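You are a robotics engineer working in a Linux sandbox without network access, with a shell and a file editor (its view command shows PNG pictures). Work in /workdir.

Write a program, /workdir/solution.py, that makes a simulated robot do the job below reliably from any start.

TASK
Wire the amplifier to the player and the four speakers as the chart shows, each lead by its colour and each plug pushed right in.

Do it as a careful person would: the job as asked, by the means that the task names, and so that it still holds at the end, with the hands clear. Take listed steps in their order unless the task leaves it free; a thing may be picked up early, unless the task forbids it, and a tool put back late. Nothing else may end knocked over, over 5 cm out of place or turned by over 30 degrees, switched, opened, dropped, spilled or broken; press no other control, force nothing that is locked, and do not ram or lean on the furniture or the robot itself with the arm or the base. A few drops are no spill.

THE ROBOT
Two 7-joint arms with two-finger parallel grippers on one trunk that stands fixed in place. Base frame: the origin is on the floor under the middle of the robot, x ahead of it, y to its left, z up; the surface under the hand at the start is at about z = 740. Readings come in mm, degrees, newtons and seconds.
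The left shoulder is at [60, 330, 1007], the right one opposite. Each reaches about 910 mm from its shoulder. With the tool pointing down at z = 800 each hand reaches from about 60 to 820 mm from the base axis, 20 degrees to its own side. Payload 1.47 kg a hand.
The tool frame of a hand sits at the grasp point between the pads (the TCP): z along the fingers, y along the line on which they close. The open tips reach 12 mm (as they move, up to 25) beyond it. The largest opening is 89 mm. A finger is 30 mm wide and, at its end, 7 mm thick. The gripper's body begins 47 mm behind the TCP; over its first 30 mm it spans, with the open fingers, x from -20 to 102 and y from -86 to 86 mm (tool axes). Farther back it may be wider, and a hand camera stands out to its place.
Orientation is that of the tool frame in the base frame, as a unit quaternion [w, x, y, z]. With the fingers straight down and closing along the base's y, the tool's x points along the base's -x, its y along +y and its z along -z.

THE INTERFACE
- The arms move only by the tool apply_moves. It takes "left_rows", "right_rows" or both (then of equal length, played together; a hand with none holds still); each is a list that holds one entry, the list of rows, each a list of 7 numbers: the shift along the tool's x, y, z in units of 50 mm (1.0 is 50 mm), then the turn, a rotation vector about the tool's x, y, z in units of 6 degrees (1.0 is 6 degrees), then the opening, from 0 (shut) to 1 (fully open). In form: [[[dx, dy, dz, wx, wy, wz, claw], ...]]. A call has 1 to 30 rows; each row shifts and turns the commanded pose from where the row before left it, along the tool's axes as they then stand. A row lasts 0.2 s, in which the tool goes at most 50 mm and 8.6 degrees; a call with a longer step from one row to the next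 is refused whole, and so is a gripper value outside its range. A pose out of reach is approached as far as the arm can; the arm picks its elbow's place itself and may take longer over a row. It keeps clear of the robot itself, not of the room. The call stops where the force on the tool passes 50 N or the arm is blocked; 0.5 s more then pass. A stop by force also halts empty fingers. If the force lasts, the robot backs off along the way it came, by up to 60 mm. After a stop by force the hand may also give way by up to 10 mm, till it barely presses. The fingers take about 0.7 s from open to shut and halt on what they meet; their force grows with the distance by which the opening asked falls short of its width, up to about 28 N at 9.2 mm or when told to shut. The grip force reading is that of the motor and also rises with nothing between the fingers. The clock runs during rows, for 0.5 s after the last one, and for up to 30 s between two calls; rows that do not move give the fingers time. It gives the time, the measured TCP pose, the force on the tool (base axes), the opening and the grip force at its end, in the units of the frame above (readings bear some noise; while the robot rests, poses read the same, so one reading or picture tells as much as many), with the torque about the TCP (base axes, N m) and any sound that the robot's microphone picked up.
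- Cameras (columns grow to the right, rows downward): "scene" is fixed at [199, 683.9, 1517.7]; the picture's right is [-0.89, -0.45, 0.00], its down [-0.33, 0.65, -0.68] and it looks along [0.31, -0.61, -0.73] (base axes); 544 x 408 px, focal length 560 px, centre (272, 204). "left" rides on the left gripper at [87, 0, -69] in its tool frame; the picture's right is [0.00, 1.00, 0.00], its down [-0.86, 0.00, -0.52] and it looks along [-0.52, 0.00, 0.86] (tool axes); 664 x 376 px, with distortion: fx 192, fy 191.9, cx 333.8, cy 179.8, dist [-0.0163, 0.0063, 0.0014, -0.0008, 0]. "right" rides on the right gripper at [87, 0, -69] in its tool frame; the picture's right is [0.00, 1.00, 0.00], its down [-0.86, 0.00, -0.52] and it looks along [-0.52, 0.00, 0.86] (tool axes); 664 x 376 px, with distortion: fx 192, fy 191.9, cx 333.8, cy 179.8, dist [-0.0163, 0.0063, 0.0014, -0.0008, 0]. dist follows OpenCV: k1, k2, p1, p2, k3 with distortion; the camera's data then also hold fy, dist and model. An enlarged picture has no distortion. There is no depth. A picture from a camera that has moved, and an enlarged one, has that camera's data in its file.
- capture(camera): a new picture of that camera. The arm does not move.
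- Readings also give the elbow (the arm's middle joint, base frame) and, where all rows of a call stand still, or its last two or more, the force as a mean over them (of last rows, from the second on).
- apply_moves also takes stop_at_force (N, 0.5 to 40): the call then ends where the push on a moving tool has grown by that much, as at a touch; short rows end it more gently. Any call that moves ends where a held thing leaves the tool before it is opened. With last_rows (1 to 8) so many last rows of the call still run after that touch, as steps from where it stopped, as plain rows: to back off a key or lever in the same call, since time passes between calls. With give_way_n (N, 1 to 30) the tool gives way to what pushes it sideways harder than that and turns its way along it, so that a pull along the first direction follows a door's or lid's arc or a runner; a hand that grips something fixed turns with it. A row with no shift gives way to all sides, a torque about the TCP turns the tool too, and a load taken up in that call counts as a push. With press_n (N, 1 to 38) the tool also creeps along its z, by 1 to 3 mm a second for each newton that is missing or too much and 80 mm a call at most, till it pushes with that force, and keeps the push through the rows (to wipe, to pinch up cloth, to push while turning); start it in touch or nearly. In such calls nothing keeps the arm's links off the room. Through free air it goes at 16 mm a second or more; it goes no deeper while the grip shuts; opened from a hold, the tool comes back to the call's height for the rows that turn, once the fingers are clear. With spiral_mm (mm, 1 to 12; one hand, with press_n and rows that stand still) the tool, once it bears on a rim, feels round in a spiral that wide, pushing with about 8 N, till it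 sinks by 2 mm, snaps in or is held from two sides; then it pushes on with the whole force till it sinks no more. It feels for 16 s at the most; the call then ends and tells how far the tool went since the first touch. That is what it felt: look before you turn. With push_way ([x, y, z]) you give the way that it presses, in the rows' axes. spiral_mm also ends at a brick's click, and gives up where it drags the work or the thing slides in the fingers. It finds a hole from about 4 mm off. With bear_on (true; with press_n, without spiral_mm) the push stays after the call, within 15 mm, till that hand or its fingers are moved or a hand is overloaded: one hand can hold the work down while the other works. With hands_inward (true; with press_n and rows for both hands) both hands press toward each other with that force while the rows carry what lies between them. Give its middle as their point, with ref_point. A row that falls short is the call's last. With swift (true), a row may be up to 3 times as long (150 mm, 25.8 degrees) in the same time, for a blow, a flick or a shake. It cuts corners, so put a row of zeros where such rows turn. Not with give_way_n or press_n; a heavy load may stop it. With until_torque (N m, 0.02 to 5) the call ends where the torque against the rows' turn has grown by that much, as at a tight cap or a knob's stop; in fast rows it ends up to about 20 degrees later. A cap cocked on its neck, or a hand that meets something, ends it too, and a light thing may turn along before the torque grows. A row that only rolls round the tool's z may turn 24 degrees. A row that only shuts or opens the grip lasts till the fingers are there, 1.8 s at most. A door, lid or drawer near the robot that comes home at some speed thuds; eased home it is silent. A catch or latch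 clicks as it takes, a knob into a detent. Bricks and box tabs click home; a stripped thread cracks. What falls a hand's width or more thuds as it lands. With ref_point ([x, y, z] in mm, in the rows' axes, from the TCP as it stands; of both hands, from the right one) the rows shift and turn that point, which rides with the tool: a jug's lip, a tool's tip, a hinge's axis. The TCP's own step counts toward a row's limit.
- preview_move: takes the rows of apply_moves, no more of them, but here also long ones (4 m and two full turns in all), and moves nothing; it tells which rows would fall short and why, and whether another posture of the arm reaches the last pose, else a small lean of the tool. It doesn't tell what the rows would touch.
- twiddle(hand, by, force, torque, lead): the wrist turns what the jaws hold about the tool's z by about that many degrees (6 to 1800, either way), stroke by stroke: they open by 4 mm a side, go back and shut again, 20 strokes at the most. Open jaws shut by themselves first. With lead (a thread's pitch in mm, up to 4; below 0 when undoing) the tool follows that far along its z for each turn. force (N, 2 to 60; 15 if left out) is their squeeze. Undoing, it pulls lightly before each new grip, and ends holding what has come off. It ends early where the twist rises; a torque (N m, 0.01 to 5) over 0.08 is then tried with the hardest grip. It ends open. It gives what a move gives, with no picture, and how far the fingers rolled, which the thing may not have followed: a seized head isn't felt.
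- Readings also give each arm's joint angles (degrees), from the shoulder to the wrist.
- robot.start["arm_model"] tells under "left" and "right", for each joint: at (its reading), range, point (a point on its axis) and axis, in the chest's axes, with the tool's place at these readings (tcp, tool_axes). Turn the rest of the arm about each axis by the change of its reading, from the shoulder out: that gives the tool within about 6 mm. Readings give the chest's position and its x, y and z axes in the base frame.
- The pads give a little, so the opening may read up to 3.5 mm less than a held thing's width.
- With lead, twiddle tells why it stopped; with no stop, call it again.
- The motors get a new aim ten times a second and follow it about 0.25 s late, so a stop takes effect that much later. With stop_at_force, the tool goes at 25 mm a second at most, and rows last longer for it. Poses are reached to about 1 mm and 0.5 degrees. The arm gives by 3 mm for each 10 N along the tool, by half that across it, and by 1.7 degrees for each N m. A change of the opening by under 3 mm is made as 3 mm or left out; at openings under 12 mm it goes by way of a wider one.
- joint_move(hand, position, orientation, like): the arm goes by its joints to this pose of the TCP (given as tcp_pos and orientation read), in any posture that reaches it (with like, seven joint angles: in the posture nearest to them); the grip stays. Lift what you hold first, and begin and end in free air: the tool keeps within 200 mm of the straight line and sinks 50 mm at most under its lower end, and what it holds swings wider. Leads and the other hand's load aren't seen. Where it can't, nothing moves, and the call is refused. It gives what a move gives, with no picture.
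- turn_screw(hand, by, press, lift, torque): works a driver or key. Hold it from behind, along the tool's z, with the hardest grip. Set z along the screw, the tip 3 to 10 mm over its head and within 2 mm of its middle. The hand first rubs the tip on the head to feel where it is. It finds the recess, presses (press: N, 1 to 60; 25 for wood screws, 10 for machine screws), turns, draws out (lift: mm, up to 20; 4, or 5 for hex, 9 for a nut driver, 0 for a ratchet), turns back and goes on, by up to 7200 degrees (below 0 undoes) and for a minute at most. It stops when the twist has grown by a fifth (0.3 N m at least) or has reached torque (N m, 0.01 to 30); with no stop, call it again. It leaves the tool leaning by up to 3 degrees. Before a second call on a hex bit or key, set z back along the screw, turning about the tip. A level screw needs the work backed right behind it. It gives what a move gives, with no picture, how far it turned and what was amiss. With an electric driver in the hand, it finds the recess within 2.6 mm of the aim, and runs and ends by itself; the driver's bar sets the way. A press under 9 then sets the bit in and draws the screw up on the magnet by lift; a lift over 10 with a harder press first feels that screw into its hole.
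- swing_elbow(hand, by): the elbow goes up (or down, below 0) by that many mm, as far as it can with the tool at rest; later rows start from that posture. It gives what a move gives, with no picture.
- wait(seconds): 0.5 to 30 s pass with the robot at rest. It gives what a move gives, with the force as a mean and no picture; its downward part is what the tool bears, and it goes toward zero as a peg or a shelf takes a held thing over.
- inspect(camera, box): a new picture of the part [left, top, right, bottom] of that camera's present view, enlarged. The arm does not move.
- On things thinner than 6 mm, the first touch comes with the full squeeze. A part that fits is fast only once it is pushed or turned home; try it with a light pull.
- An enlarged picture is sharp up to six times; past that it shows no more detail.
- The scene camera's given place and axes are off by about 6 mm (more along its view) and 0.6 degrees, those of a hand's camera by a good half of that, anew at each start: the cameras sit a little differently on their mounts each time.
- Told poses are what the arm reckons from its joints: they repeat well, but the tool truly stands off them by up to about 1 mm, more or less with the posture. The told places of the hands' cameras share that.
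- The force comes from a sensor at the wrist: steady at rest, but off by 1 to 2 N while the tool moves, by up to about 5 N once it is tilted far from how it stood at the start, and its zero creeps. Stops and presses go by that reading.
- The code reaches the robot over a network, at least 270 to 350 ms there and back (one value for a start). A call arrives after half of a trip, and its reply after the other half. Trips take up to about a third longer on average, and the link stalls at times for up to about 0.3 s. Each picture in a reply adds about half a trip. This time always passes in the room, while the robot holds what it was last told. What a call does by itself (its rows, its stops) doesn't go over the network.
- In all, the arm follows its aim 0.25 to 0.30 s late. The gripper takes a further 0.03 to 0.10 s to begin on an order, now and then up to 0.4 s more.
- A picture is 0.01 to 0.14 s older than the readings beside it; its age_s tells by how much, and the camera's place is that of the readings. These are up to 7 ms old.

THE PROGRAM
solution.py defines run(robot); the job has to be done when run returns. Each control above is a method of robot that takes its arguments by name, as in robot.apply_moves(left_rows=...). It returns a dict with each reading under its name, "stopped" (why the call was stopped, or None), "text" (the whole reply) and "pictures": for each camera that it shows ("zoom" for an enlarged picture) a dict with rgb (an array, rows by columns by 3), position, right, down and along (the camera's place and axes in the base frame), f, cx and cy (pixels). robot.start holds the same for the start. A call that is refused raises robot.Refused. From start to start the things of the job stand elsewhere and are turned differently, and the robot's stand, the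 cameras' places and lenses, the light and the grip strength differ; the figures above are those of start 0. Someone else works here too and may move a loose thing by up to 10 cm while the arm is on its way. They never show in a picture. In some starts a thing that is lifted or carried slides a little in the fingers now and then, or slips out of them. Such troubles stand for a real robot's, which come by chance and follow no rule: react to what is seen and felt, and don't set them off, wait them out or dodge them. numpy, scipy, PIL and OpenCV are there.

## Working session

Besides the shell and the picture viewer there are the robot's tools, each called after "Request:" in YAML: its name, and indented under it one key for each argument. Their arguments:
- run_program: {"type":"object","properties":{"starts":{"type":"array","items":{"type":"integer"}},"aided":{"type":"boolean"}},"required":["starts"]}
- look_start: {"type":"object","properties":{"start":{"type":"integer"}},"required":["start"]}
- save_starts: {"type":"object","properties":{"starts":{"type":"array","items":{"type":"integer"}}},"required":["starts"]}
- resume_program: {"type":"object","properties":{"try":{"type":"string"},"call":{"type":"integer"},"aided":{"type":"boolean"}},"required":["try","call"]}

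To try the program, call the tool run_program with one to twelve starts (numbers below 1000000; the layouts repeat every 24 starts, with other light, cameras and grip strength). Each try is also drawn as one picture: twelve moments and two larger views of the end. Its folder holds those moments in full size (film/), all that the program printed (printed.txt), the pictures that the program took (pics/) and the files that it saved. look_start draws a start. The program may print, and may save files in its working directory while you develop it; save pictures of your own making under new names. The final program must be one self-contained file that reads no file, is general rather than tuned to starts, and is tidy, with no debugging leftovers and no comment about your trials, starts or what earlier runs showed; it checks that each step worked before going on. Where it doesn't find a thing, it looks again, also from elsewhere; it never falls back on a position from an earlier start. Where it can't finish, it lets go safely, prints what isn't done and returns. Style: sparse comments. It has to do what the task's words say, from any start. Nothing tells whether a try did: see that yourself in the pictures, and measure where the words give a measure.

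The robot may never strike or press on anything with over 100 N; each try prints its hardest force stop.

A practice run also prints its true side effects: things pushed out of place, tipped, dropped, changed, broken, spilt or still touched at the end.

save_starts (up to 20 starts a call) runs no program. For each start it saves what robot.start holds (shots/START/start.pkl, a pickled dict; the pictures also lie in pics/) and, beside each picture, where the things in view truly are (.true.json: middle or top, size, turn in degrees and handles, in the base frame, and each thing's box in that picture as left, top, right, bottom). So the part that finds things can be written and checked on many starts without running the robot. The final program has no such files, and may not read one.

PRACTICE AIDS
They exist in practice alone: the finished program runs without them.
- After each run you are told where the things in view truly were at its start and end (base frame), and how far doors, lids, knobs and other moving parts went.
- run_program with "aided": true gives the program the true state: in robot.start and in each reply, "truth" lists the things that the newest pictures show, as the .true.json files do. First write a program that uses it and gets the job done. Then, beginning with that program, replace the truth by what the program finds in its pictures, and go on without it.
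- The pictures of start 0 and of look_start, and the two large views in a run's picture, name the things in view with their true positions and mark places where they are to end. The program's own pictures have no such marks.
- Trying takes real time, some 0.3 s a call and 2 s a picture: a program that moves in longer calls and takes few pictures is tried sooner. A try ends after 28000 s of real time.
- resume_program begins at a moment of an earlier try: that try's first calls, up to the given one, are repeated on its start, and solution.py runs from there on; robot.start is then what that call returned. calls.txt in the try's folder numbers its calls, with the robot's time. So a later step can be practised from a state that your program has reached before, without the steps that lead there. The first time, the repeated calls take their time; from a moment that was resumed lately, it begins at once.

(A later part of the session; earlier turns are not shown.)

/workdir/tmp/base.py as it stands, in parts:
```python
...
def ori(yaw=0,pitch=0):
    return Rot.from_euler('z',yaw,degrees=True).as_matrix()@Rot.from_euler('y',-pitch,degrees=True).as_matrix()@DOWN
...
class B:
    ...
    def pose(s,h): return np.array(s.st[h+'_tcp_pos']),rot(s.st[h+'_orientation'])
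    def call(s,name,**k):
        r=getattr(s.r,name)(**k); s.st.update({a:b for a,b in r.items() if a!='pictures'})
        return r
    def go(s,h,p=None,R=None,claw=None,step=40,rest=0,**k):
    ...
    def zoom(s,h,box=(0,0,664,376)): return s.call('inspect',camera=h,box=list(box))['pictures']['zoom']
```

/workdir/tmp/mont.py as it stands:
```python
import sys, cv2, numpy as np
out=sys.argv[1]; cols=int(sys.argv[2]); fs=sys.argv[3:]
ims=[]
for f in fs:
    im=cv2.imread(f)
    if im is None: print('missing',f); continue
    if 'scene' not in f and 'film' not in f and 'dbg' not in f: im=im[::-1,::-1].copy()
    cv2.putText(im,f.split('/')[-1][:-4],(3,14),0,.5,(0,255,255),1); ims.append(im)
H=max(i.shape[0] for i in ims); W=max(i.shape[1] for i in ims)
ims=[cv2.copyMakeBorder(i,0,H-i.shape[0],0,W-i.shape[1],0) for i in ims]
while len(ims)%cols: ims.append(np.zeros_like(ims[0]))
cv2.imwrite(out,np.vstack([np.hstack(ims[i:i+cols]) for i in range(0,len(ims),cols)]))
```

View /workdir/tmp/m0.png

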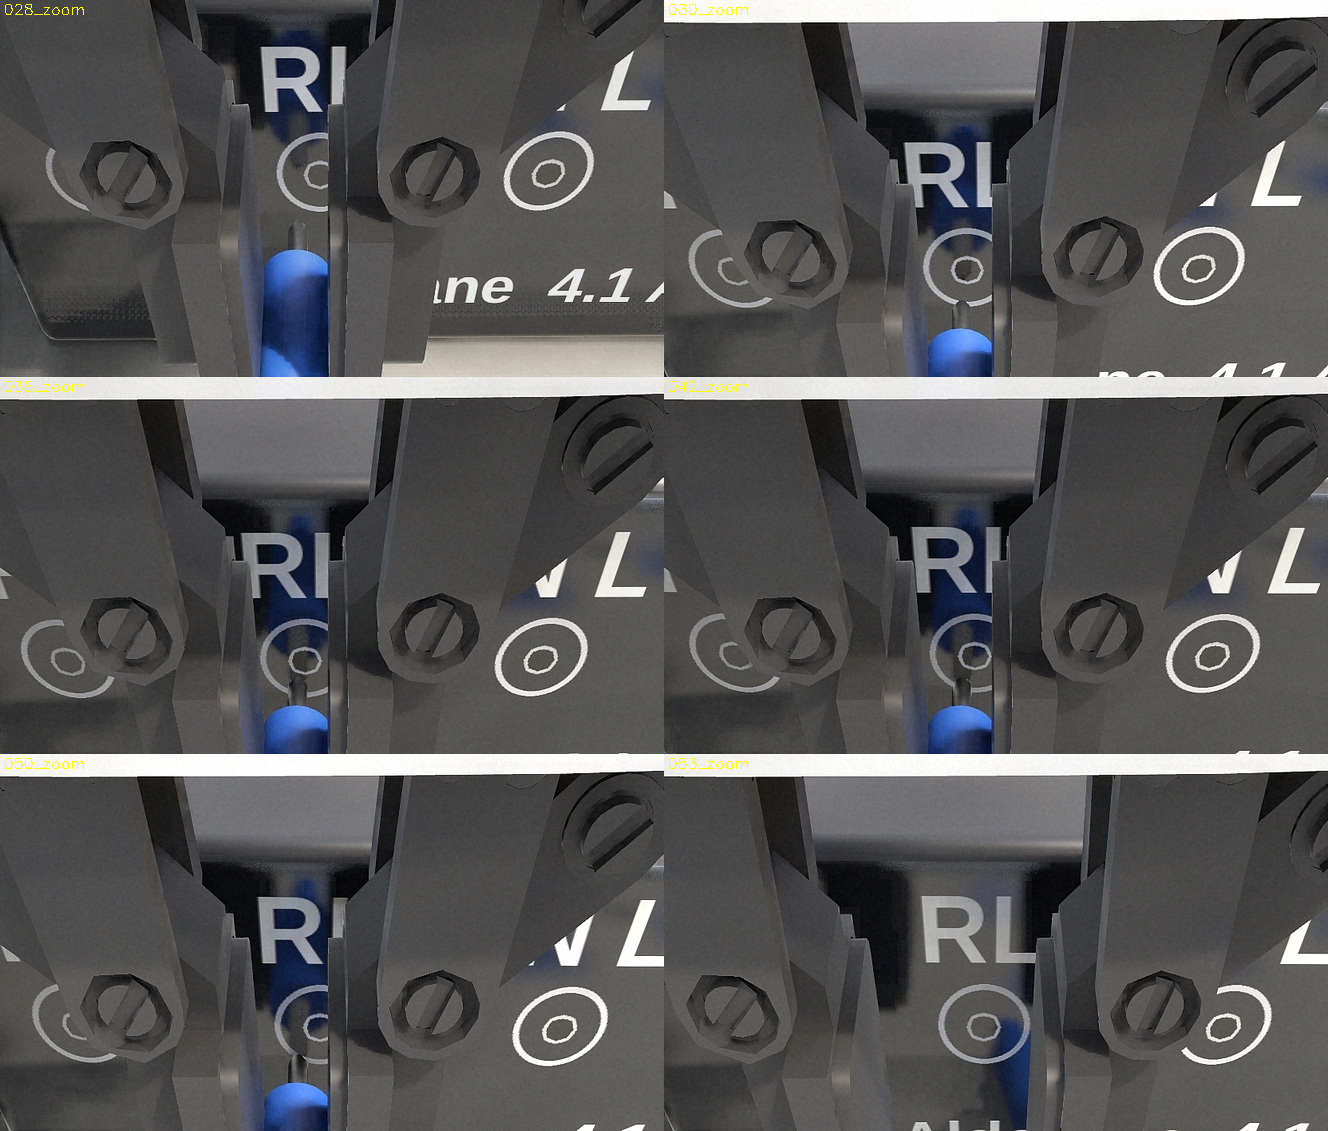

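```bash
cd /workdir; cat tmp/base.py > solution.py; cat >> solution.py <<'E'
def run(robot):
    b=B(robot); h='right'; b.claw[h]=0
    Y,Z=201.3,806.5
    b.go(h,[450,Y,Z],ori(),rest=2); p2=b.zoom(h,(277,225,387,320))
    for x in np.arange(453,500,2):
        r=b.go(h,[x,Y,Z],rest=3)
        if abs(r['right_ft_force'][0])>30: break
        if x in (455,461): b.zoom(h,(277,225,387,320))
    b.zoom(h,(277,225,387,320))
    x=r['right_tcp_pos'][0]
    b.go(h,[x,Y,Z],rest=3)
    b.go(h,claw=.25,rest=3); b.zoom(h,(277,225,387,320))
    b.go(h,[x,Y,860]); b.zoom(h,(232,150,432,320))
    b.go(h,[500,Y,890],ori(0,-25)); b.zoom(h,(232,100,432,270))
    b.go(h,[380,Y,950],ori(),claw=1); b.zoom(h)
E
```

```text
(no output)
```

Request:
resume_program:
  try: "007_start0"
  call: 22
  aided: true

```text
start 0: the program ran to its end; ended at 78 s after 33 calls; force stops 0; side effects: none; picture: runs/009_start0/film.png
truly, at the start (base frame, mm): white audio lead middle [344.0, 271.0, 743.0]; white jack plug middle [361.0, 181.0, 746.0], turned 170.0 degrees; white jack plug middle [320.0, 167.0, 746.0], turned -2.0 degrees; red audio lead middle [380.0, -115.0, 743.0]; red jack plug middle [420.0, -23.0, 746.0], turned -14.0 degrees; red jack plug middle [385.0, -15.0, 746.0], turned 167.0 degrees; green audio lead middle [307.0, 281.0, 744.0]; green jack plug middle [279.0, 187.0, 746.0], turned 154.0 degrees; green jack plug middle [247.0, 203.0, 746.0], turned 152.0 degrees; blue audio lead middle [388.0, 181.0, 743.0]; blue jack plug middle [387.0, 84.0, 746.0], turned 171.0 degrees; blue jack plug middle [351.0, 89.0, 746.0], turned -9.0 degrees; yellow audio lead middle [261.0, 5.0, 744.0]; yellow jack plug middle [273.0, 114.0, 746.0], turned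 -177.0 degrees; yellow jack plug middle [237.0, 114.0, 746.0], turned -1.0 degrees; purple audio lead middle [292.0, -102.0, 742.0]
truly, at the end (base frame, mm): white audio lead middle [343.0, 271.0, 743.0]; white jack plug middle [361.0, 179.0, 746.0], turned -8.0 degrees; white jack plug middle [320.0, 167.0, 746.0], turned -3.0 degrees; red audio lead middle [380.0, -115.0, 743.0]; red jack plug middle [420.0, -23.0, 746.0], turned -14.0 degrees; red jack plug middle [385.0, -15.0, 746.0], turned 167.0 degrees; green audio lead middle [307.0, 281.0, 744.0]; green jack plug middle [279.0, 187.0, 746.0], turned 154.0 degrees; green jack plug middle [247.0, 203.0, 746.0], turned 152.0 degrees; blue audio lead middle [383.0, 226.0, 755.0]; blue jack plug middle [389.0, 132.0, 746.0], turned 0.0 degrees; blue jack plug middle [474.0, 201.0, 784.0], turned -115.0 degrees; yellow audio lead middle [261.0, 5.0, 744.0]; yellow jack plug middle [273.0, 114.0, 746.0], turned -177.0 degrees; yellow jack plug middle [237.0, 114.0, 746.0], turned -1.0 degrees; purple audio lead middle [292.0, -102.0, 742.0]
   71  -10   61 -122] []
 -> right [465.  201.3 806.5] [461.7, 201.9, 806.6] [-6.6, -2.7, 1.2] 12.0 27.9 47.4 1.9 [  46   50   11   70  -10   61 -122] []
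 -> right [467.  201.3 806.5] [462.5, 202.0, 806.6] [-8.6, -4.5, 2.5] 12.0 27.6 49.1 2.1 [  46   50   11   70  -10   61 -122] []
 -> right [469.  201.3 806.5] [463.3, 201.6, 806.7] [-10.4, -5.4, 3.4] 12.0 27.6 50.8 2.7 [  45   50   12   70  -10   61 -123] []
 -> right [471.  201.3 806.5] [463.8, 201.7, 806.7] [-13.1, -7.6, 4.2] 12.0 27.7 52.5 2.4 [  45   51   12   69   -9   62 -123] []
 -> right [473.  201.3 806.5] [464.5, 201.6, 807.0] [-15.2, -8.2, 4.7] 12.0 27.8 54.1 2.4 [  45   51   12   69   -9   62 -123] []
 -> right [475.  201.3 806.5] [467.9, 201.7, 806.6] [-13.3, -7.3, 4.1] 12.0 28.0 55.8 3.5 [  45   51   12   68  -10   62 -123] ['heard: snap']
 -> right [477.  201.3 806.5] [468.4, 201.7, 806.6] [-15.3, -8.2, 4.9] 12.0 28.4 57.5 2.7 [  45   52   12   68  -10   63 -123] []
 -> right [479.  201.3 806.5] [468.7, 201.8, 806.8] [-19.6, -10.6, 6.5] 12.0 27.6 59.2 2.4 [  45   52   12   67   -9   63 -124] []
 -> right [481.  201.3 806.5] [469.0, 201.7, 806.4] [-20.6, -10.6, 6.7] 12.0 27.9 60.9 3.0 [  45   52   12   67   -9   63 -124] []
 -> right [483.  201.3 806.5] [469.2, 201.8, 806.3] [-24.3, -14.0, 8.3] 12.0 27.7 62.5 2.5 [  45   53   12   66   -9   64 -124] []
 -> right [485.  201.3 806.5] [469.4, 201.9, 806.3] [-25.6, -13.8, 7.5] 12.0 27.5 64.2 2.4 [  45   53   12   65   -9   64 -124] []
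 -> right [487.  201.3 806.5] [470.5, 202.0, 805.8] [-27.0, -14.0, 7.7] 12.0 28.1 65.9 2.7 [  45   53   12   64   -9   65 -124] []
 -> right [489.  201.3 806.5] [470.7, 202.1, 805.8] [-31.0, -17.2, 10.0] 12.0 27.8 67.6 2.4 [  45   54   12   64   -9   65 -124] []
 -> right [470.7 201.3 806.5] [469.9, 201.3, 805.3] [-0.5, 0.5, -3.5] 12.0 28.0 69.7 2.7 [  45   51   12   69  -10   61 -123] []
 -> right [470.7 201.3 806.5] [470.5, 201.5, 806.4] [0.1, -0.1, 0.1] 22.4 0.0 71.6 1.7 [  45   51   11   69  -10   61 -123] []
 -> right [470.7 201.3 860. ] [470.8, 202.0, 859.7] [-0.2, -0.1, -0.6] 22.4 0.0 73.4 0.8 [  45   48   12   65  -10   68 -123] []
 -> right [500.  201.3 890. ] [484.6, 201.4, 874.5] [0.2, 0.1, 0.0] 22.4 0.0 75.4 1.0 [  44   67   15   28   -4   93 -129] ['right hand out of reach, approached as far as the arm can: row 3 (row 3: the arm is stretched; short by 10.0 mm and 6.0 degrees)']
 -> right [380.  201.3 950. ] [379.1, 201.1, 949.7] [0.1, 0.0, 0.0] 88.8 0.2 77.8 1.1 [  48   31   16   78   -9   72 -116] []
```

```bash
cd /workdir/runs/009_start0/pics; head -9 ../printed.txt; python3 /workdir/tmp/mont.py /workdir/tmp/m0.png 2 $(ls *zoom.png | tail -8)
```

```text
 -> right [450.  201.3 806.5] [449.7, 201.6, 806.9] [0.2, -0.1, -0.2] 12.0 28.5 34.1 2.8 [  46   48   11   74  -10   59 -121] []
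 -> right [453.  201.3 806.5] [453.0, 201.5, 807.1] [-0.1, 0.0, 0.0] 12.0 27.5 36.3 2.7 [  46   48   11   73  -10   59 -121] []
 -> right [455.  201.3 806.5] [455.2, 201.6, 806.9] [-0.1, -0.1, -0.1] 12.0 28.2 38.0 1.9 [  46   49   11   73  -10   60 -121] []
 -> right [457.  201.3 806.5] [457.0, 201.7, 806.5] [-1.7, -0.4, -0.9] 12.0 28.3 40.2 2.1 [  46   49   11   72  -10   60 -122] []
 -> right [459.  201.3 806.5] [457.8, 201.8, 806.5] [-3.4, -1.2, -0.1] 12.0 28.0 41.9 2.0 [  46   49   11   72  -10   60 -122] []
 -> right [461.  201.3 806.5] [458.8, 201.8, 806.6] [-5.1, -2.3, 0.7] 12.0 28.6 43.5 2.0 [  46   50   11   71  -10   60 -122] []
 -> right [463.  201.3 806.5] [461.2, 201.9, 806.5] [-5.0, -2.4, 0.7] 12.0 28.1 45.7 2.3 [  46   50   11   71  -10   61 -122] []
 -> right [465.  201.3 806.5] [461.7, 201.9, 806.6] [-6.6, -2.7, 1.2] 12.0 27.9 47.4 1.9 [  46   50   11   70  -10   61 -122] []
 -> right [467.  201.3 806.5] [462.5, 202.0, 806.6] [-8.6, -4.5, 2.5] 12.0 27.6 49.1 2.1 [  46   50   11   70  -10   61 -122] []
```

View /workdir/tmp/m0.png

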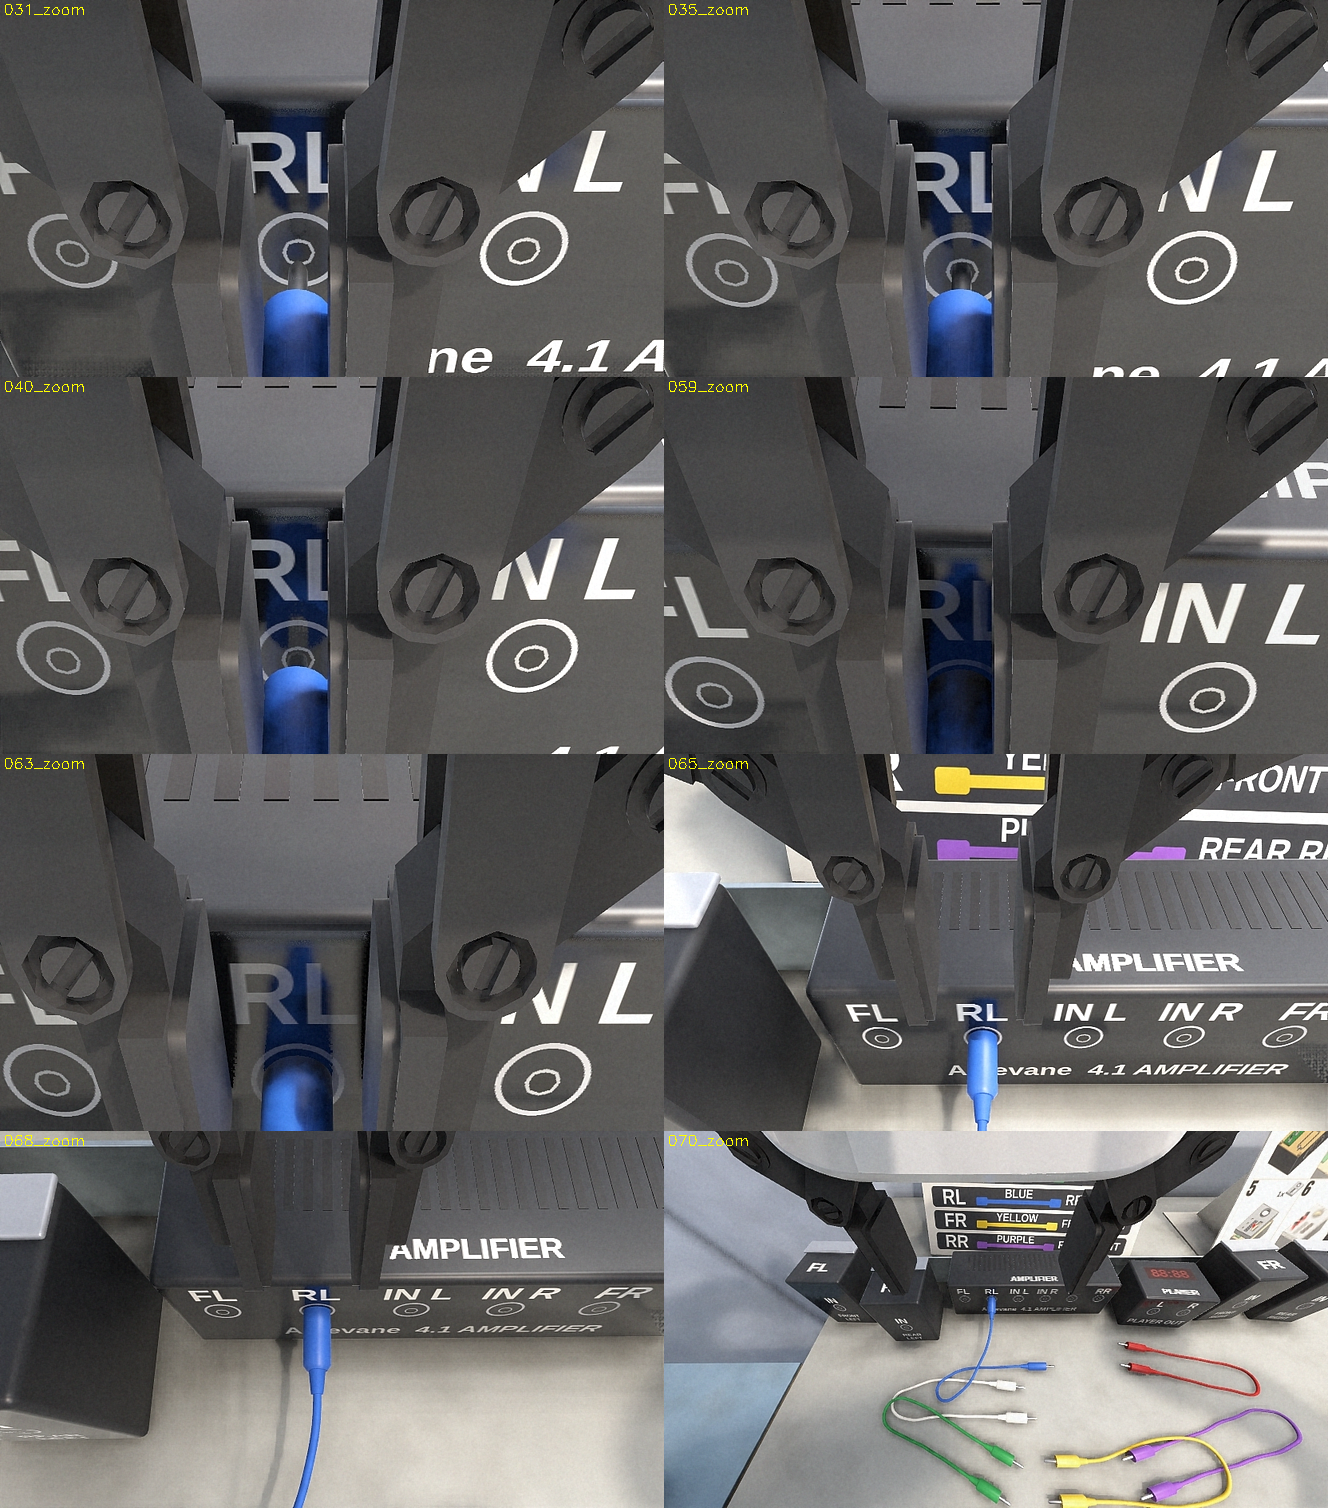

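```bash
cd /workdir; cat >> tmp/base.py <<'E'
    def goy(s,h,p,yaw,pitch=0,claw=None,**k):
        if not hasattr(s,'yaw'): s.yaw={}; s.pit={}
        sg=1 if h=='left' else -1
        p0,R0=s.cmd[h]
        if h not in s.yaw:
            az=np.degrees(np.arctan2(p0[1]-330*sg,p0[0]-60)); y0=np.degrees(np.arctan2(-R0[0,1],R0[1,1]))
            est=sg*(s.st[h+'_joint angles'][6]+180)+az
            s.yaw[h]=y0+360*round((est-y0)/360); s.pit[h]=0
        if claw is not None: s.claw[h]=claw
        p=np.array(p,float); n=int(max(1,np.ceil(np.linalg.norm(p-p0)/40),np.ceil(np.hypot(yaw-s.yaw[h],pitch-s.pit[h])/8)))
        rows=[]; pc,Rc=p0,R0
        for i in range(1,n+1):
            pi=p0+(p-p0)*i/n; Ri=ori(s.yaw[h]+(yaw-s.yaw[h])*i/n,s.pit[h]+(pitch-s.pit[h])*i/n)
            rows.append([float(v) for v in (*(Rc.T@(pi-pc)/50),*(np.degrees(Rot.from_matrix(Rc.T@Ri).as_rotvec())/6),min(1,s.claw[h]))]); pc,Rc=pi,Ri
        for i in range(0,n,30): r=s.call('apply_moves',**{h+'_rows':[rows[i:i+30]]},**k)
        odd=[l for l in r['text'].split('\n') if not l.startswith(('left_','right_','chest','time_s')) and 'allow a turn' not in l]
        s.cmd[h]=s.pose(h) if r['stopped'] or 'out of reach' in r['text'] else (p,Rc); s.yaw[h]=yaw; s.pit[h]=pitch
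        print(' ->',h,np.round(p,1),yaw,r[h+'_tcp_pos'],r['time_s'],np.round(r[h+'_joint angles']).astype(int),np.round(r[h+'_elbow']),odd)
        return r
E
cat tmp/base.py > solution.py; cat >> solution.py <<'E'
def run(robot):
    b=B(robot)
    for h,o,sg in (('left','right',1),('right','left',-1)):
        b.goy(o,[330,-480*sg,1030],-sg*90)
        b.goy(h,[350,150*sg,950],270*sg)
        for p,y in (([350,90,880],270),([450,200,880],360),([450,120,880],360),([450,40,880],360),([450,-40,880],360),([540,120,880],360),([250,190,880],240),([540,450,880],360),([230,300,880],270),([450,340,880],360),([400,200,880],400),([400,200,950],180),([450,200,880],0),([450,340,880],0),([450,500,880],0),([400,200,880],-50)):
            b.goy(h,[p[0],p[1]*sg,p[2]],y*sg)
            if h=='left' and p[1] in (120,-40): b.call('capture',camera='scene')
        if h=='right': break
        b.goy(h,[400,300,1000],90)
E
```

```text
(no output)
```

Request:
run_program:
  starts: [6]

```text
start 6: the program ran to its end; ended at 123 s after 41 calls; force stops 0; side effects: none; picture: runs/010_start6/film.png
truly, at the start (base frame, mm): white audio lead middle [327.0, 331.0, 743.0]; white jack plug middle [349.0, 234.0, 746.0], turned -178.0 degrees; white jack plug middle [313.0, 233.0, 746.0], turned -177.0 degrees; red audio lead middle [393.0, -138.0, 743.0]; red jack plug middle [433.0, -46.0, 746.0], turned -14.0 degrees; red jack plug middle [398.0, -38.0, 746.0], turned 167.0 degrees; green audio lead middle [280.0, 212.0, 743.0]; green jack plug middle [323.0, 123.0, 746.0], turned -165.0 degrees; green jack plug middle [288.0, 114.0, 746.0], turned -165.0 degrees; blue audio lead middle [375.0, 182.0, 743.0]; blue jack plug middle [417.0, 104.0, 746.0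], turned -143.0 degrees; blue jack plug middle [389.0, 83.0, 746.0], turned 37.0 degrees; yellow audio lead middle [334.0, -169.0, 742.0]; yellow jack plug middle [361.0, -60.0, 746.0], turned -5.0 degrees; yellow jack plug middle [325.0, -56.0, 746.0], turned 176.0 degrees; purple audio lead middle [265.0, -128.0, 742.0]
truly, at the end (base frame, mm): white audio lead middle [327.0, 331.0, 743.0]; white jack plug middle [349.0, 234.0, 746.0], turned -178.0 degrees; white jack plug middle [313.0, 233.0, 746.0], turned -177.0 degrees; red audio lead middle [393.0, -138.0, 743.0]; red jack plug middle [433.0, -46.0, 746.0], turned -14.0 degrees; red jack plug middle [398.0, -38.0, 746.0], turned 167.0 degrees; green audio lead middle [280.0, 212.0, 743.0]; green jack plug middle [323.0, 123.0, 746.0], turned -165.0 degrees; green jack plug middle [288.0, 114.0, 746.0], turned -165.0 degrees; blue audio lead middle [375.0, 182.0, 743.0]; blue jack plug middle [417.0, 104.0, 746.0], turned -143.0 degrees; blue jack plug middle [389.0, 83.0, 746.0], turned 37.0 degrees; yellow audio lead middle [334.0, -169.0, 742.0]; yellow jack plug middle [361.0, -60.0, 746.0], turned -5.0 degrees; yellow jack plug middle [325.0, -56.0, 746.0], turned 176.0 degrees; purple audio lead middle [265.0, -128.0, 742.0]
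0.] 90 [401.2, 301.0, 1002.1] 66.7 [ 56 -37 -41 135 -24  76 -62] [   9.  470. 1265.] []
 -> left [ 330.  480. 1030.] 90 [332.9, 479.7, 1032.6] 69.4 [ 41 -56 -45 133 -36  93 -81] [ -84.  503. 1202.] []
 -> right [ 350. -150.  950.] -270 [350.2, -150.1, 948.6] 74.9 [  6 -26  24 143  12  62 112] [ -29. -317. 1291.] []
 -> right [350. -90. 880.] -270 [350.6, -89.4, 879.1] 76.6 [  6 -12  34 144   9  47 122] [  37. -303. 1303.] []
 -> right [ 450. -200.  880.] -360 [450.5, -200.5, 879.0] 79.9 [-64 -24  80 136  30  53 175] [  58. -207. 1278.] []
 -> right [ 450. -120.  880.] -360 [450.2, -120.5, 879.1] 81.2 [-68 -39  89 127  45  62 176] [  42. -141. 1236.] []
 -> right [450. -40. 880.] -360 [451.0, -40.6, 879.0] 82.5 [-71 -60  88 116  62  79 175] [  27.  -73. 1154.] []
 -> right [450.  40. 880.] -360 [450.4, 12.0, 879.3] 83.9 [-78 -95  69 107  89 111 175] [  49.  -33. 1001.] ['right hand out of reach, approached as far as the arm can: row 2 (row 2: joint 7 at its end (1 is at the shoulder); short by 27.0 mm and 0.0 degrees)']
 -> right [ 540. -120.  880.] -360 [540.4, -118.9, 879.7] 85.6 [-96 -92  71 105  87 109 158] [ 142.  -44. 1013.] []
 -> right [ 250. -190.  880.] -240 [250.2, -190.2, 880.6] 90.0 [-20 -70  53 164  50  80  53] [-175. -202. 1137.] []
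 -> right [ 540. -450.  880.] -360 [539.8, -450.3, 878.3] 94.0 [-124  -52   94  114   55   73  129] [ 232. -167. 1187.] []
 -> right [ 230. -300.  880.] -270 [229.9, -300.3, 880.6] 97.3 [-32 -83  40 174  40  88  62] [-166. -151. 1082.] []
 -> right [ 450. -340.  880.] -360 [449.9, -340.4, 879.5] 100.7 [-91 -59  77 136  59  77 134] [ 115.  -85. 1167.] []
 -> right [ 400. -200.  880.] -400 [404.1, -213.3, 880.9] 102.8 [ -89 -116   58  138   86  130  176] [100. -54. 904.] ['right hand out of reach, approached as far as the arm can: row 5 (row 5: joint 2, 7 at its end (1 is at the shoulder); short by 14.0 mm and 4.0 degrees)']
 -> right [ 400. -200.  950.] -180 [400.2, -199.8, 950.8] 109.3 [-67 -67  63 134  55  92 -27] [  -0.  -71. 1141.] []
 -> right [ 450. -200.  880.] 0 [450.0, -200.0, 880.7] 114.8 [ -54  -12   72  136   16   49 -174] [  73. -263. 1297.] []
 -> right [ 450. -340.  880.] 0 [451.0, -339.7, 881.0] 116.7 [  37  -10  -38  141   -8   48 -176] [  72. -361. 1303.] []
 -> right [ 450. -500.  880.] 0 [452.0, -499.3, 881.8] 119.2 [  68  -31  -86  131  -37   58 -175] [  52. -486. 1260.] []
 -> right [ 400. -200.  880.] 50 [401.1, -200.1, 881.9] 122.5 [  99  -47  -72  142  -49   67 -171] [ 142. -521. 1220.] []
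```

```bash
cd /workdir; head -18 runs/010_start6/printed.txt | cut -c1-260
```

```text
 -> right [ 330. -480. 1030.] -90 [329.1, -480.8, 1028.6] 3.3 [ 33 -52 -43 135 -32  88 -86] [ -93. -472. 1219.] []
 -> left [350. 150. 950.] 270 [350.5, 149.8, 950.9] 12.0 [ 26 -24   6 143   3  61 119] [  -7.  357. 1296.] []
 -> left [350.  90. 880.] 270 [350.4, 89.3, 881.2] 13.5 [ 28 -11  12 143   3  47 127] [  51.  322. 1304.] []
 -> left [450. 200. 880.] 360 [450.7, 199.8, 881.1] 16.9 [-64 -24  80 135  30  54 176] [  58.  207. 1278.] []
 -> left [450. 120. 880.] 360 [450.6, 120.2, 881.0] 18.2 [-69 -39  89 127  45  63 176] [  42.  141. 1236.] []
 -> left [450.  40. 880.] 360 [451.1, 39.6, 880.8] 20.2 [-71 -60  88 116  62  79 176] [  27.   74. 1154.] []
 -> left [450. -40. 880.] 360 [450.3, -13.5, 880.7] 21.5 [-79 -96  69 106  89 112 175] [ 51.  33. 998.] ['left hand out of reach, approached as far as the arm can: row 2 (row 2: joint 7 at its end (1 is at the shoulder); short by 27.0 mm and 0.0 degrees)']
 -> left [540. 120. 880.] 360 [540.1, 120.2, 879.8] 24.0 [-97 -93  71 105  88 110 158] [ 143.   44. 1011.] []
 -> left [250. 190. 880.] 240 [248.8, 190.0, 880.5] 29.0 [-20 -71  53 164  50  81  53] [-177.  202. 1134.] []
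 -> left [540. 450. 880.] 360 [539.2, 450.5, 877.2] 33.1 [-124  -53   93  115   56   74  128] [ 233.  164. 1182.] []
 -> left [230. 300. 880.] 270 [228.6, 299.9, 879.4] 36.4 [-31 -84  41 174  41  89  62] [-168.  151. 1076.] []
 -> left [450. 340. 880.] 360 [449.3, 339.8, 878.2] 39.8 [-91 -61  77 136  60  79 133] [ 117.   81. 1160.] []
 -> left [400. 200. 880.] 400 [403.7, 213.4, 879.9] 42.0 [ -89 -116   59  138   86  130  176] [100.  53. 905.] ['left hand out of reach, approached as far as the arm can: row 5 (row 5: joint 2, 7 at its end (1 is at the shoulder); short by 15.0 mm and 4.0 degr
 -> left [400. 200. 950.] 180 [400.0, 200.4, 949.9] 48.5 [-67 -68  63 134  56  92 -27] [-1.000e+00  7.100e+01  1.141e+03] []
 -> left [450. 200. 880.] 0 [449.9, 199.2, 880.0] 54.4 [ -55  -13   72  136   16   49 -174] [  72.  261. 1296.] []
 -> left [450. 340. 880.] 0 [451.2, 339.5, 880.8] 56.2 [  36  -10  -38  141   -8   48 -175] [  72.  361. 1303.] []
 -> left [450. 500. 880.] 0 [451.7, 499.1, 882.2] 58.7 [  67  -31  -85  131  -38   58 -175] [  52.  486. 1261.] []
 -> left [400. 200. 880.] -50 [400.4, 201.2, 880.7] 62.2 [  99  -46  -72  142  -49   66 -171] [ 140.  521. 1221.] []
```

View /workdir/runs/010_start6/film.png

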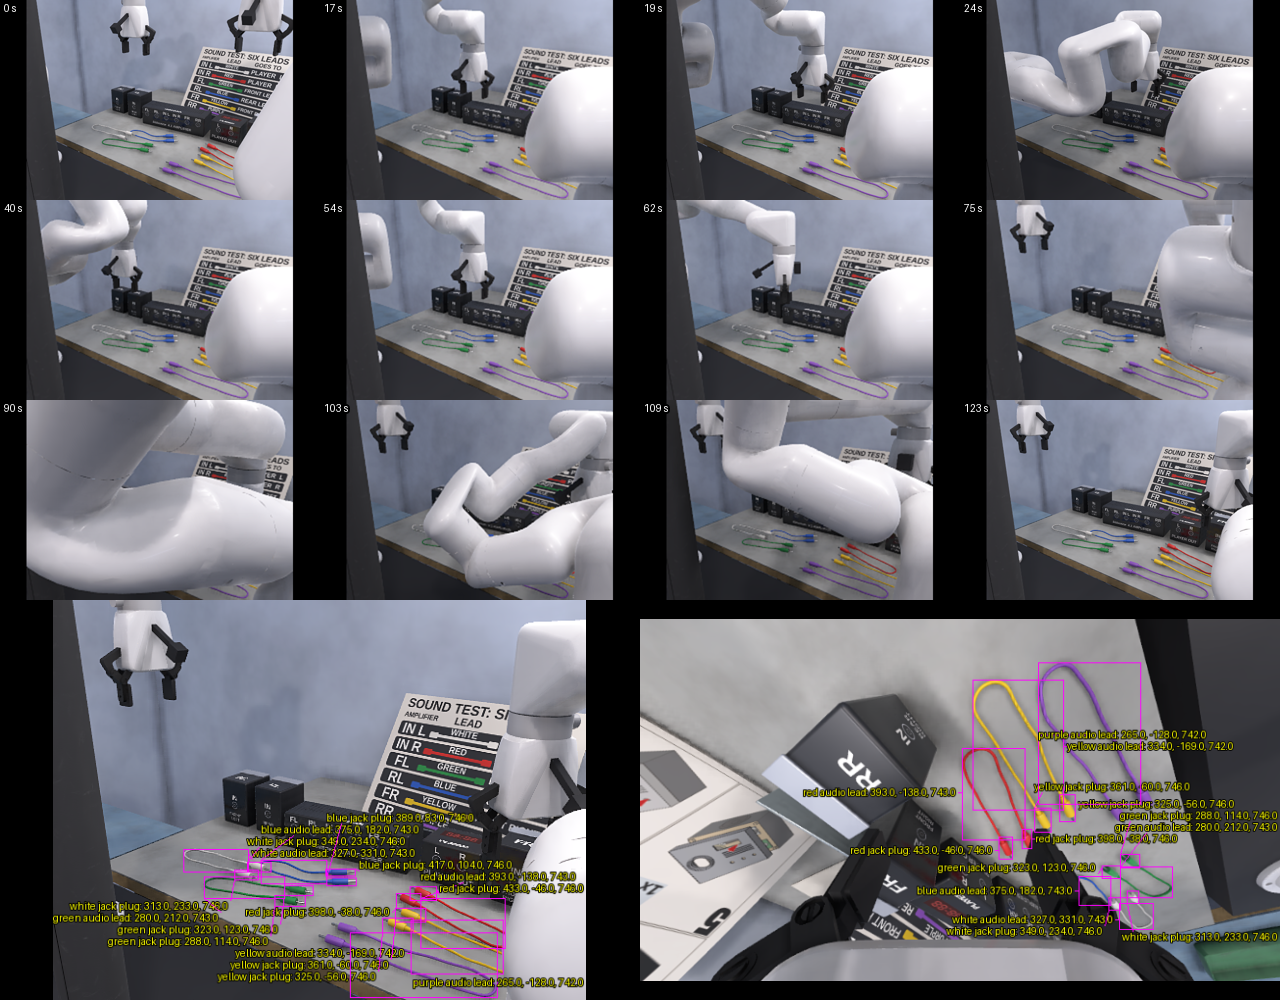

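```bash
cd /workdir; cat tmp/base.py > solution.py; cat >> solution.py <<'E'
def run(robot):
    import json, builtins
    pr=builtins.print; builtins.print=lambda *a,**k:None
    b=B(robot); log={}; truth={}
    def add(r):
        for t in r.get('truth',[]) if isinstance(r.get('truth',[]),list) else r['truth'].get('things',[]):
            if 'jack' in t['name']: truth[(t['name'],tuple(t['centre']))]=t
    add(robot.start)
    def z(name,h,box):
        r=b.call('inspect',camera=h,box=list(box)); add(r); p=r['pictures']['zoom']
        p=dict(p); p['tcp'],p['R']=b.pose(h); p['width']=b.st[h+'_grip_width']; log[name]=p
    pos={'left':b.st['left_joint angles'][6]>0}
    b.goy('right',[430,-150,1050],0,10); b.goy('left',[430,300,1050],360*pos['left'],10)
    for h in ('left','right'):
        z('dev_'+h+'0',h,(60,25,392,213)); z('dev_'+h+'1',h,(272,25,604,213))
    b.goy('right',[330,-450,1030],-60)
    b.goy('left',[400,200,930],360*pos['left'],0); z('lead_left','left',(110,0,554,252))
    b.goy('left',[370,150,900],360*pos['left'],-22); z('cal_left','left',(207,150,457,292))
    W=[t for (n,c),t in truth.items() if n.startswith('white')]
    for i,t in enumerate(W[:2]):
        yaw=(t['yaw']+90)%180-90-90
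        d=np.array([np.cos(np.radians(yaw)),np.sin(np.radians(yaw)),0]); c=np.array(t['centre'])-6.5*d
        if i==0: b.goy('left',[c[0],c[1],920],yaw+360,0,claw=.28)
        b.goy('left',[c[0],c[1],842],yaw+360,0); z('hover%d'%i,'left',(232,110,432,224))
    b.goy('left',[350,250,950],270,0); b.goy('left',[330,480,1030],270)
    b.goy('right',[400,0,930],0,0); z('lead_right','right',(110,0,554,252))
    b.goy('right',[370,0,900],0,-22); z('cal_right','right',(207,150,457,292))
    pickle.dump((log,list(truth.values())),open('log.pkl','wb')); builtins.print=pr
E
```

```text
(no output)
```

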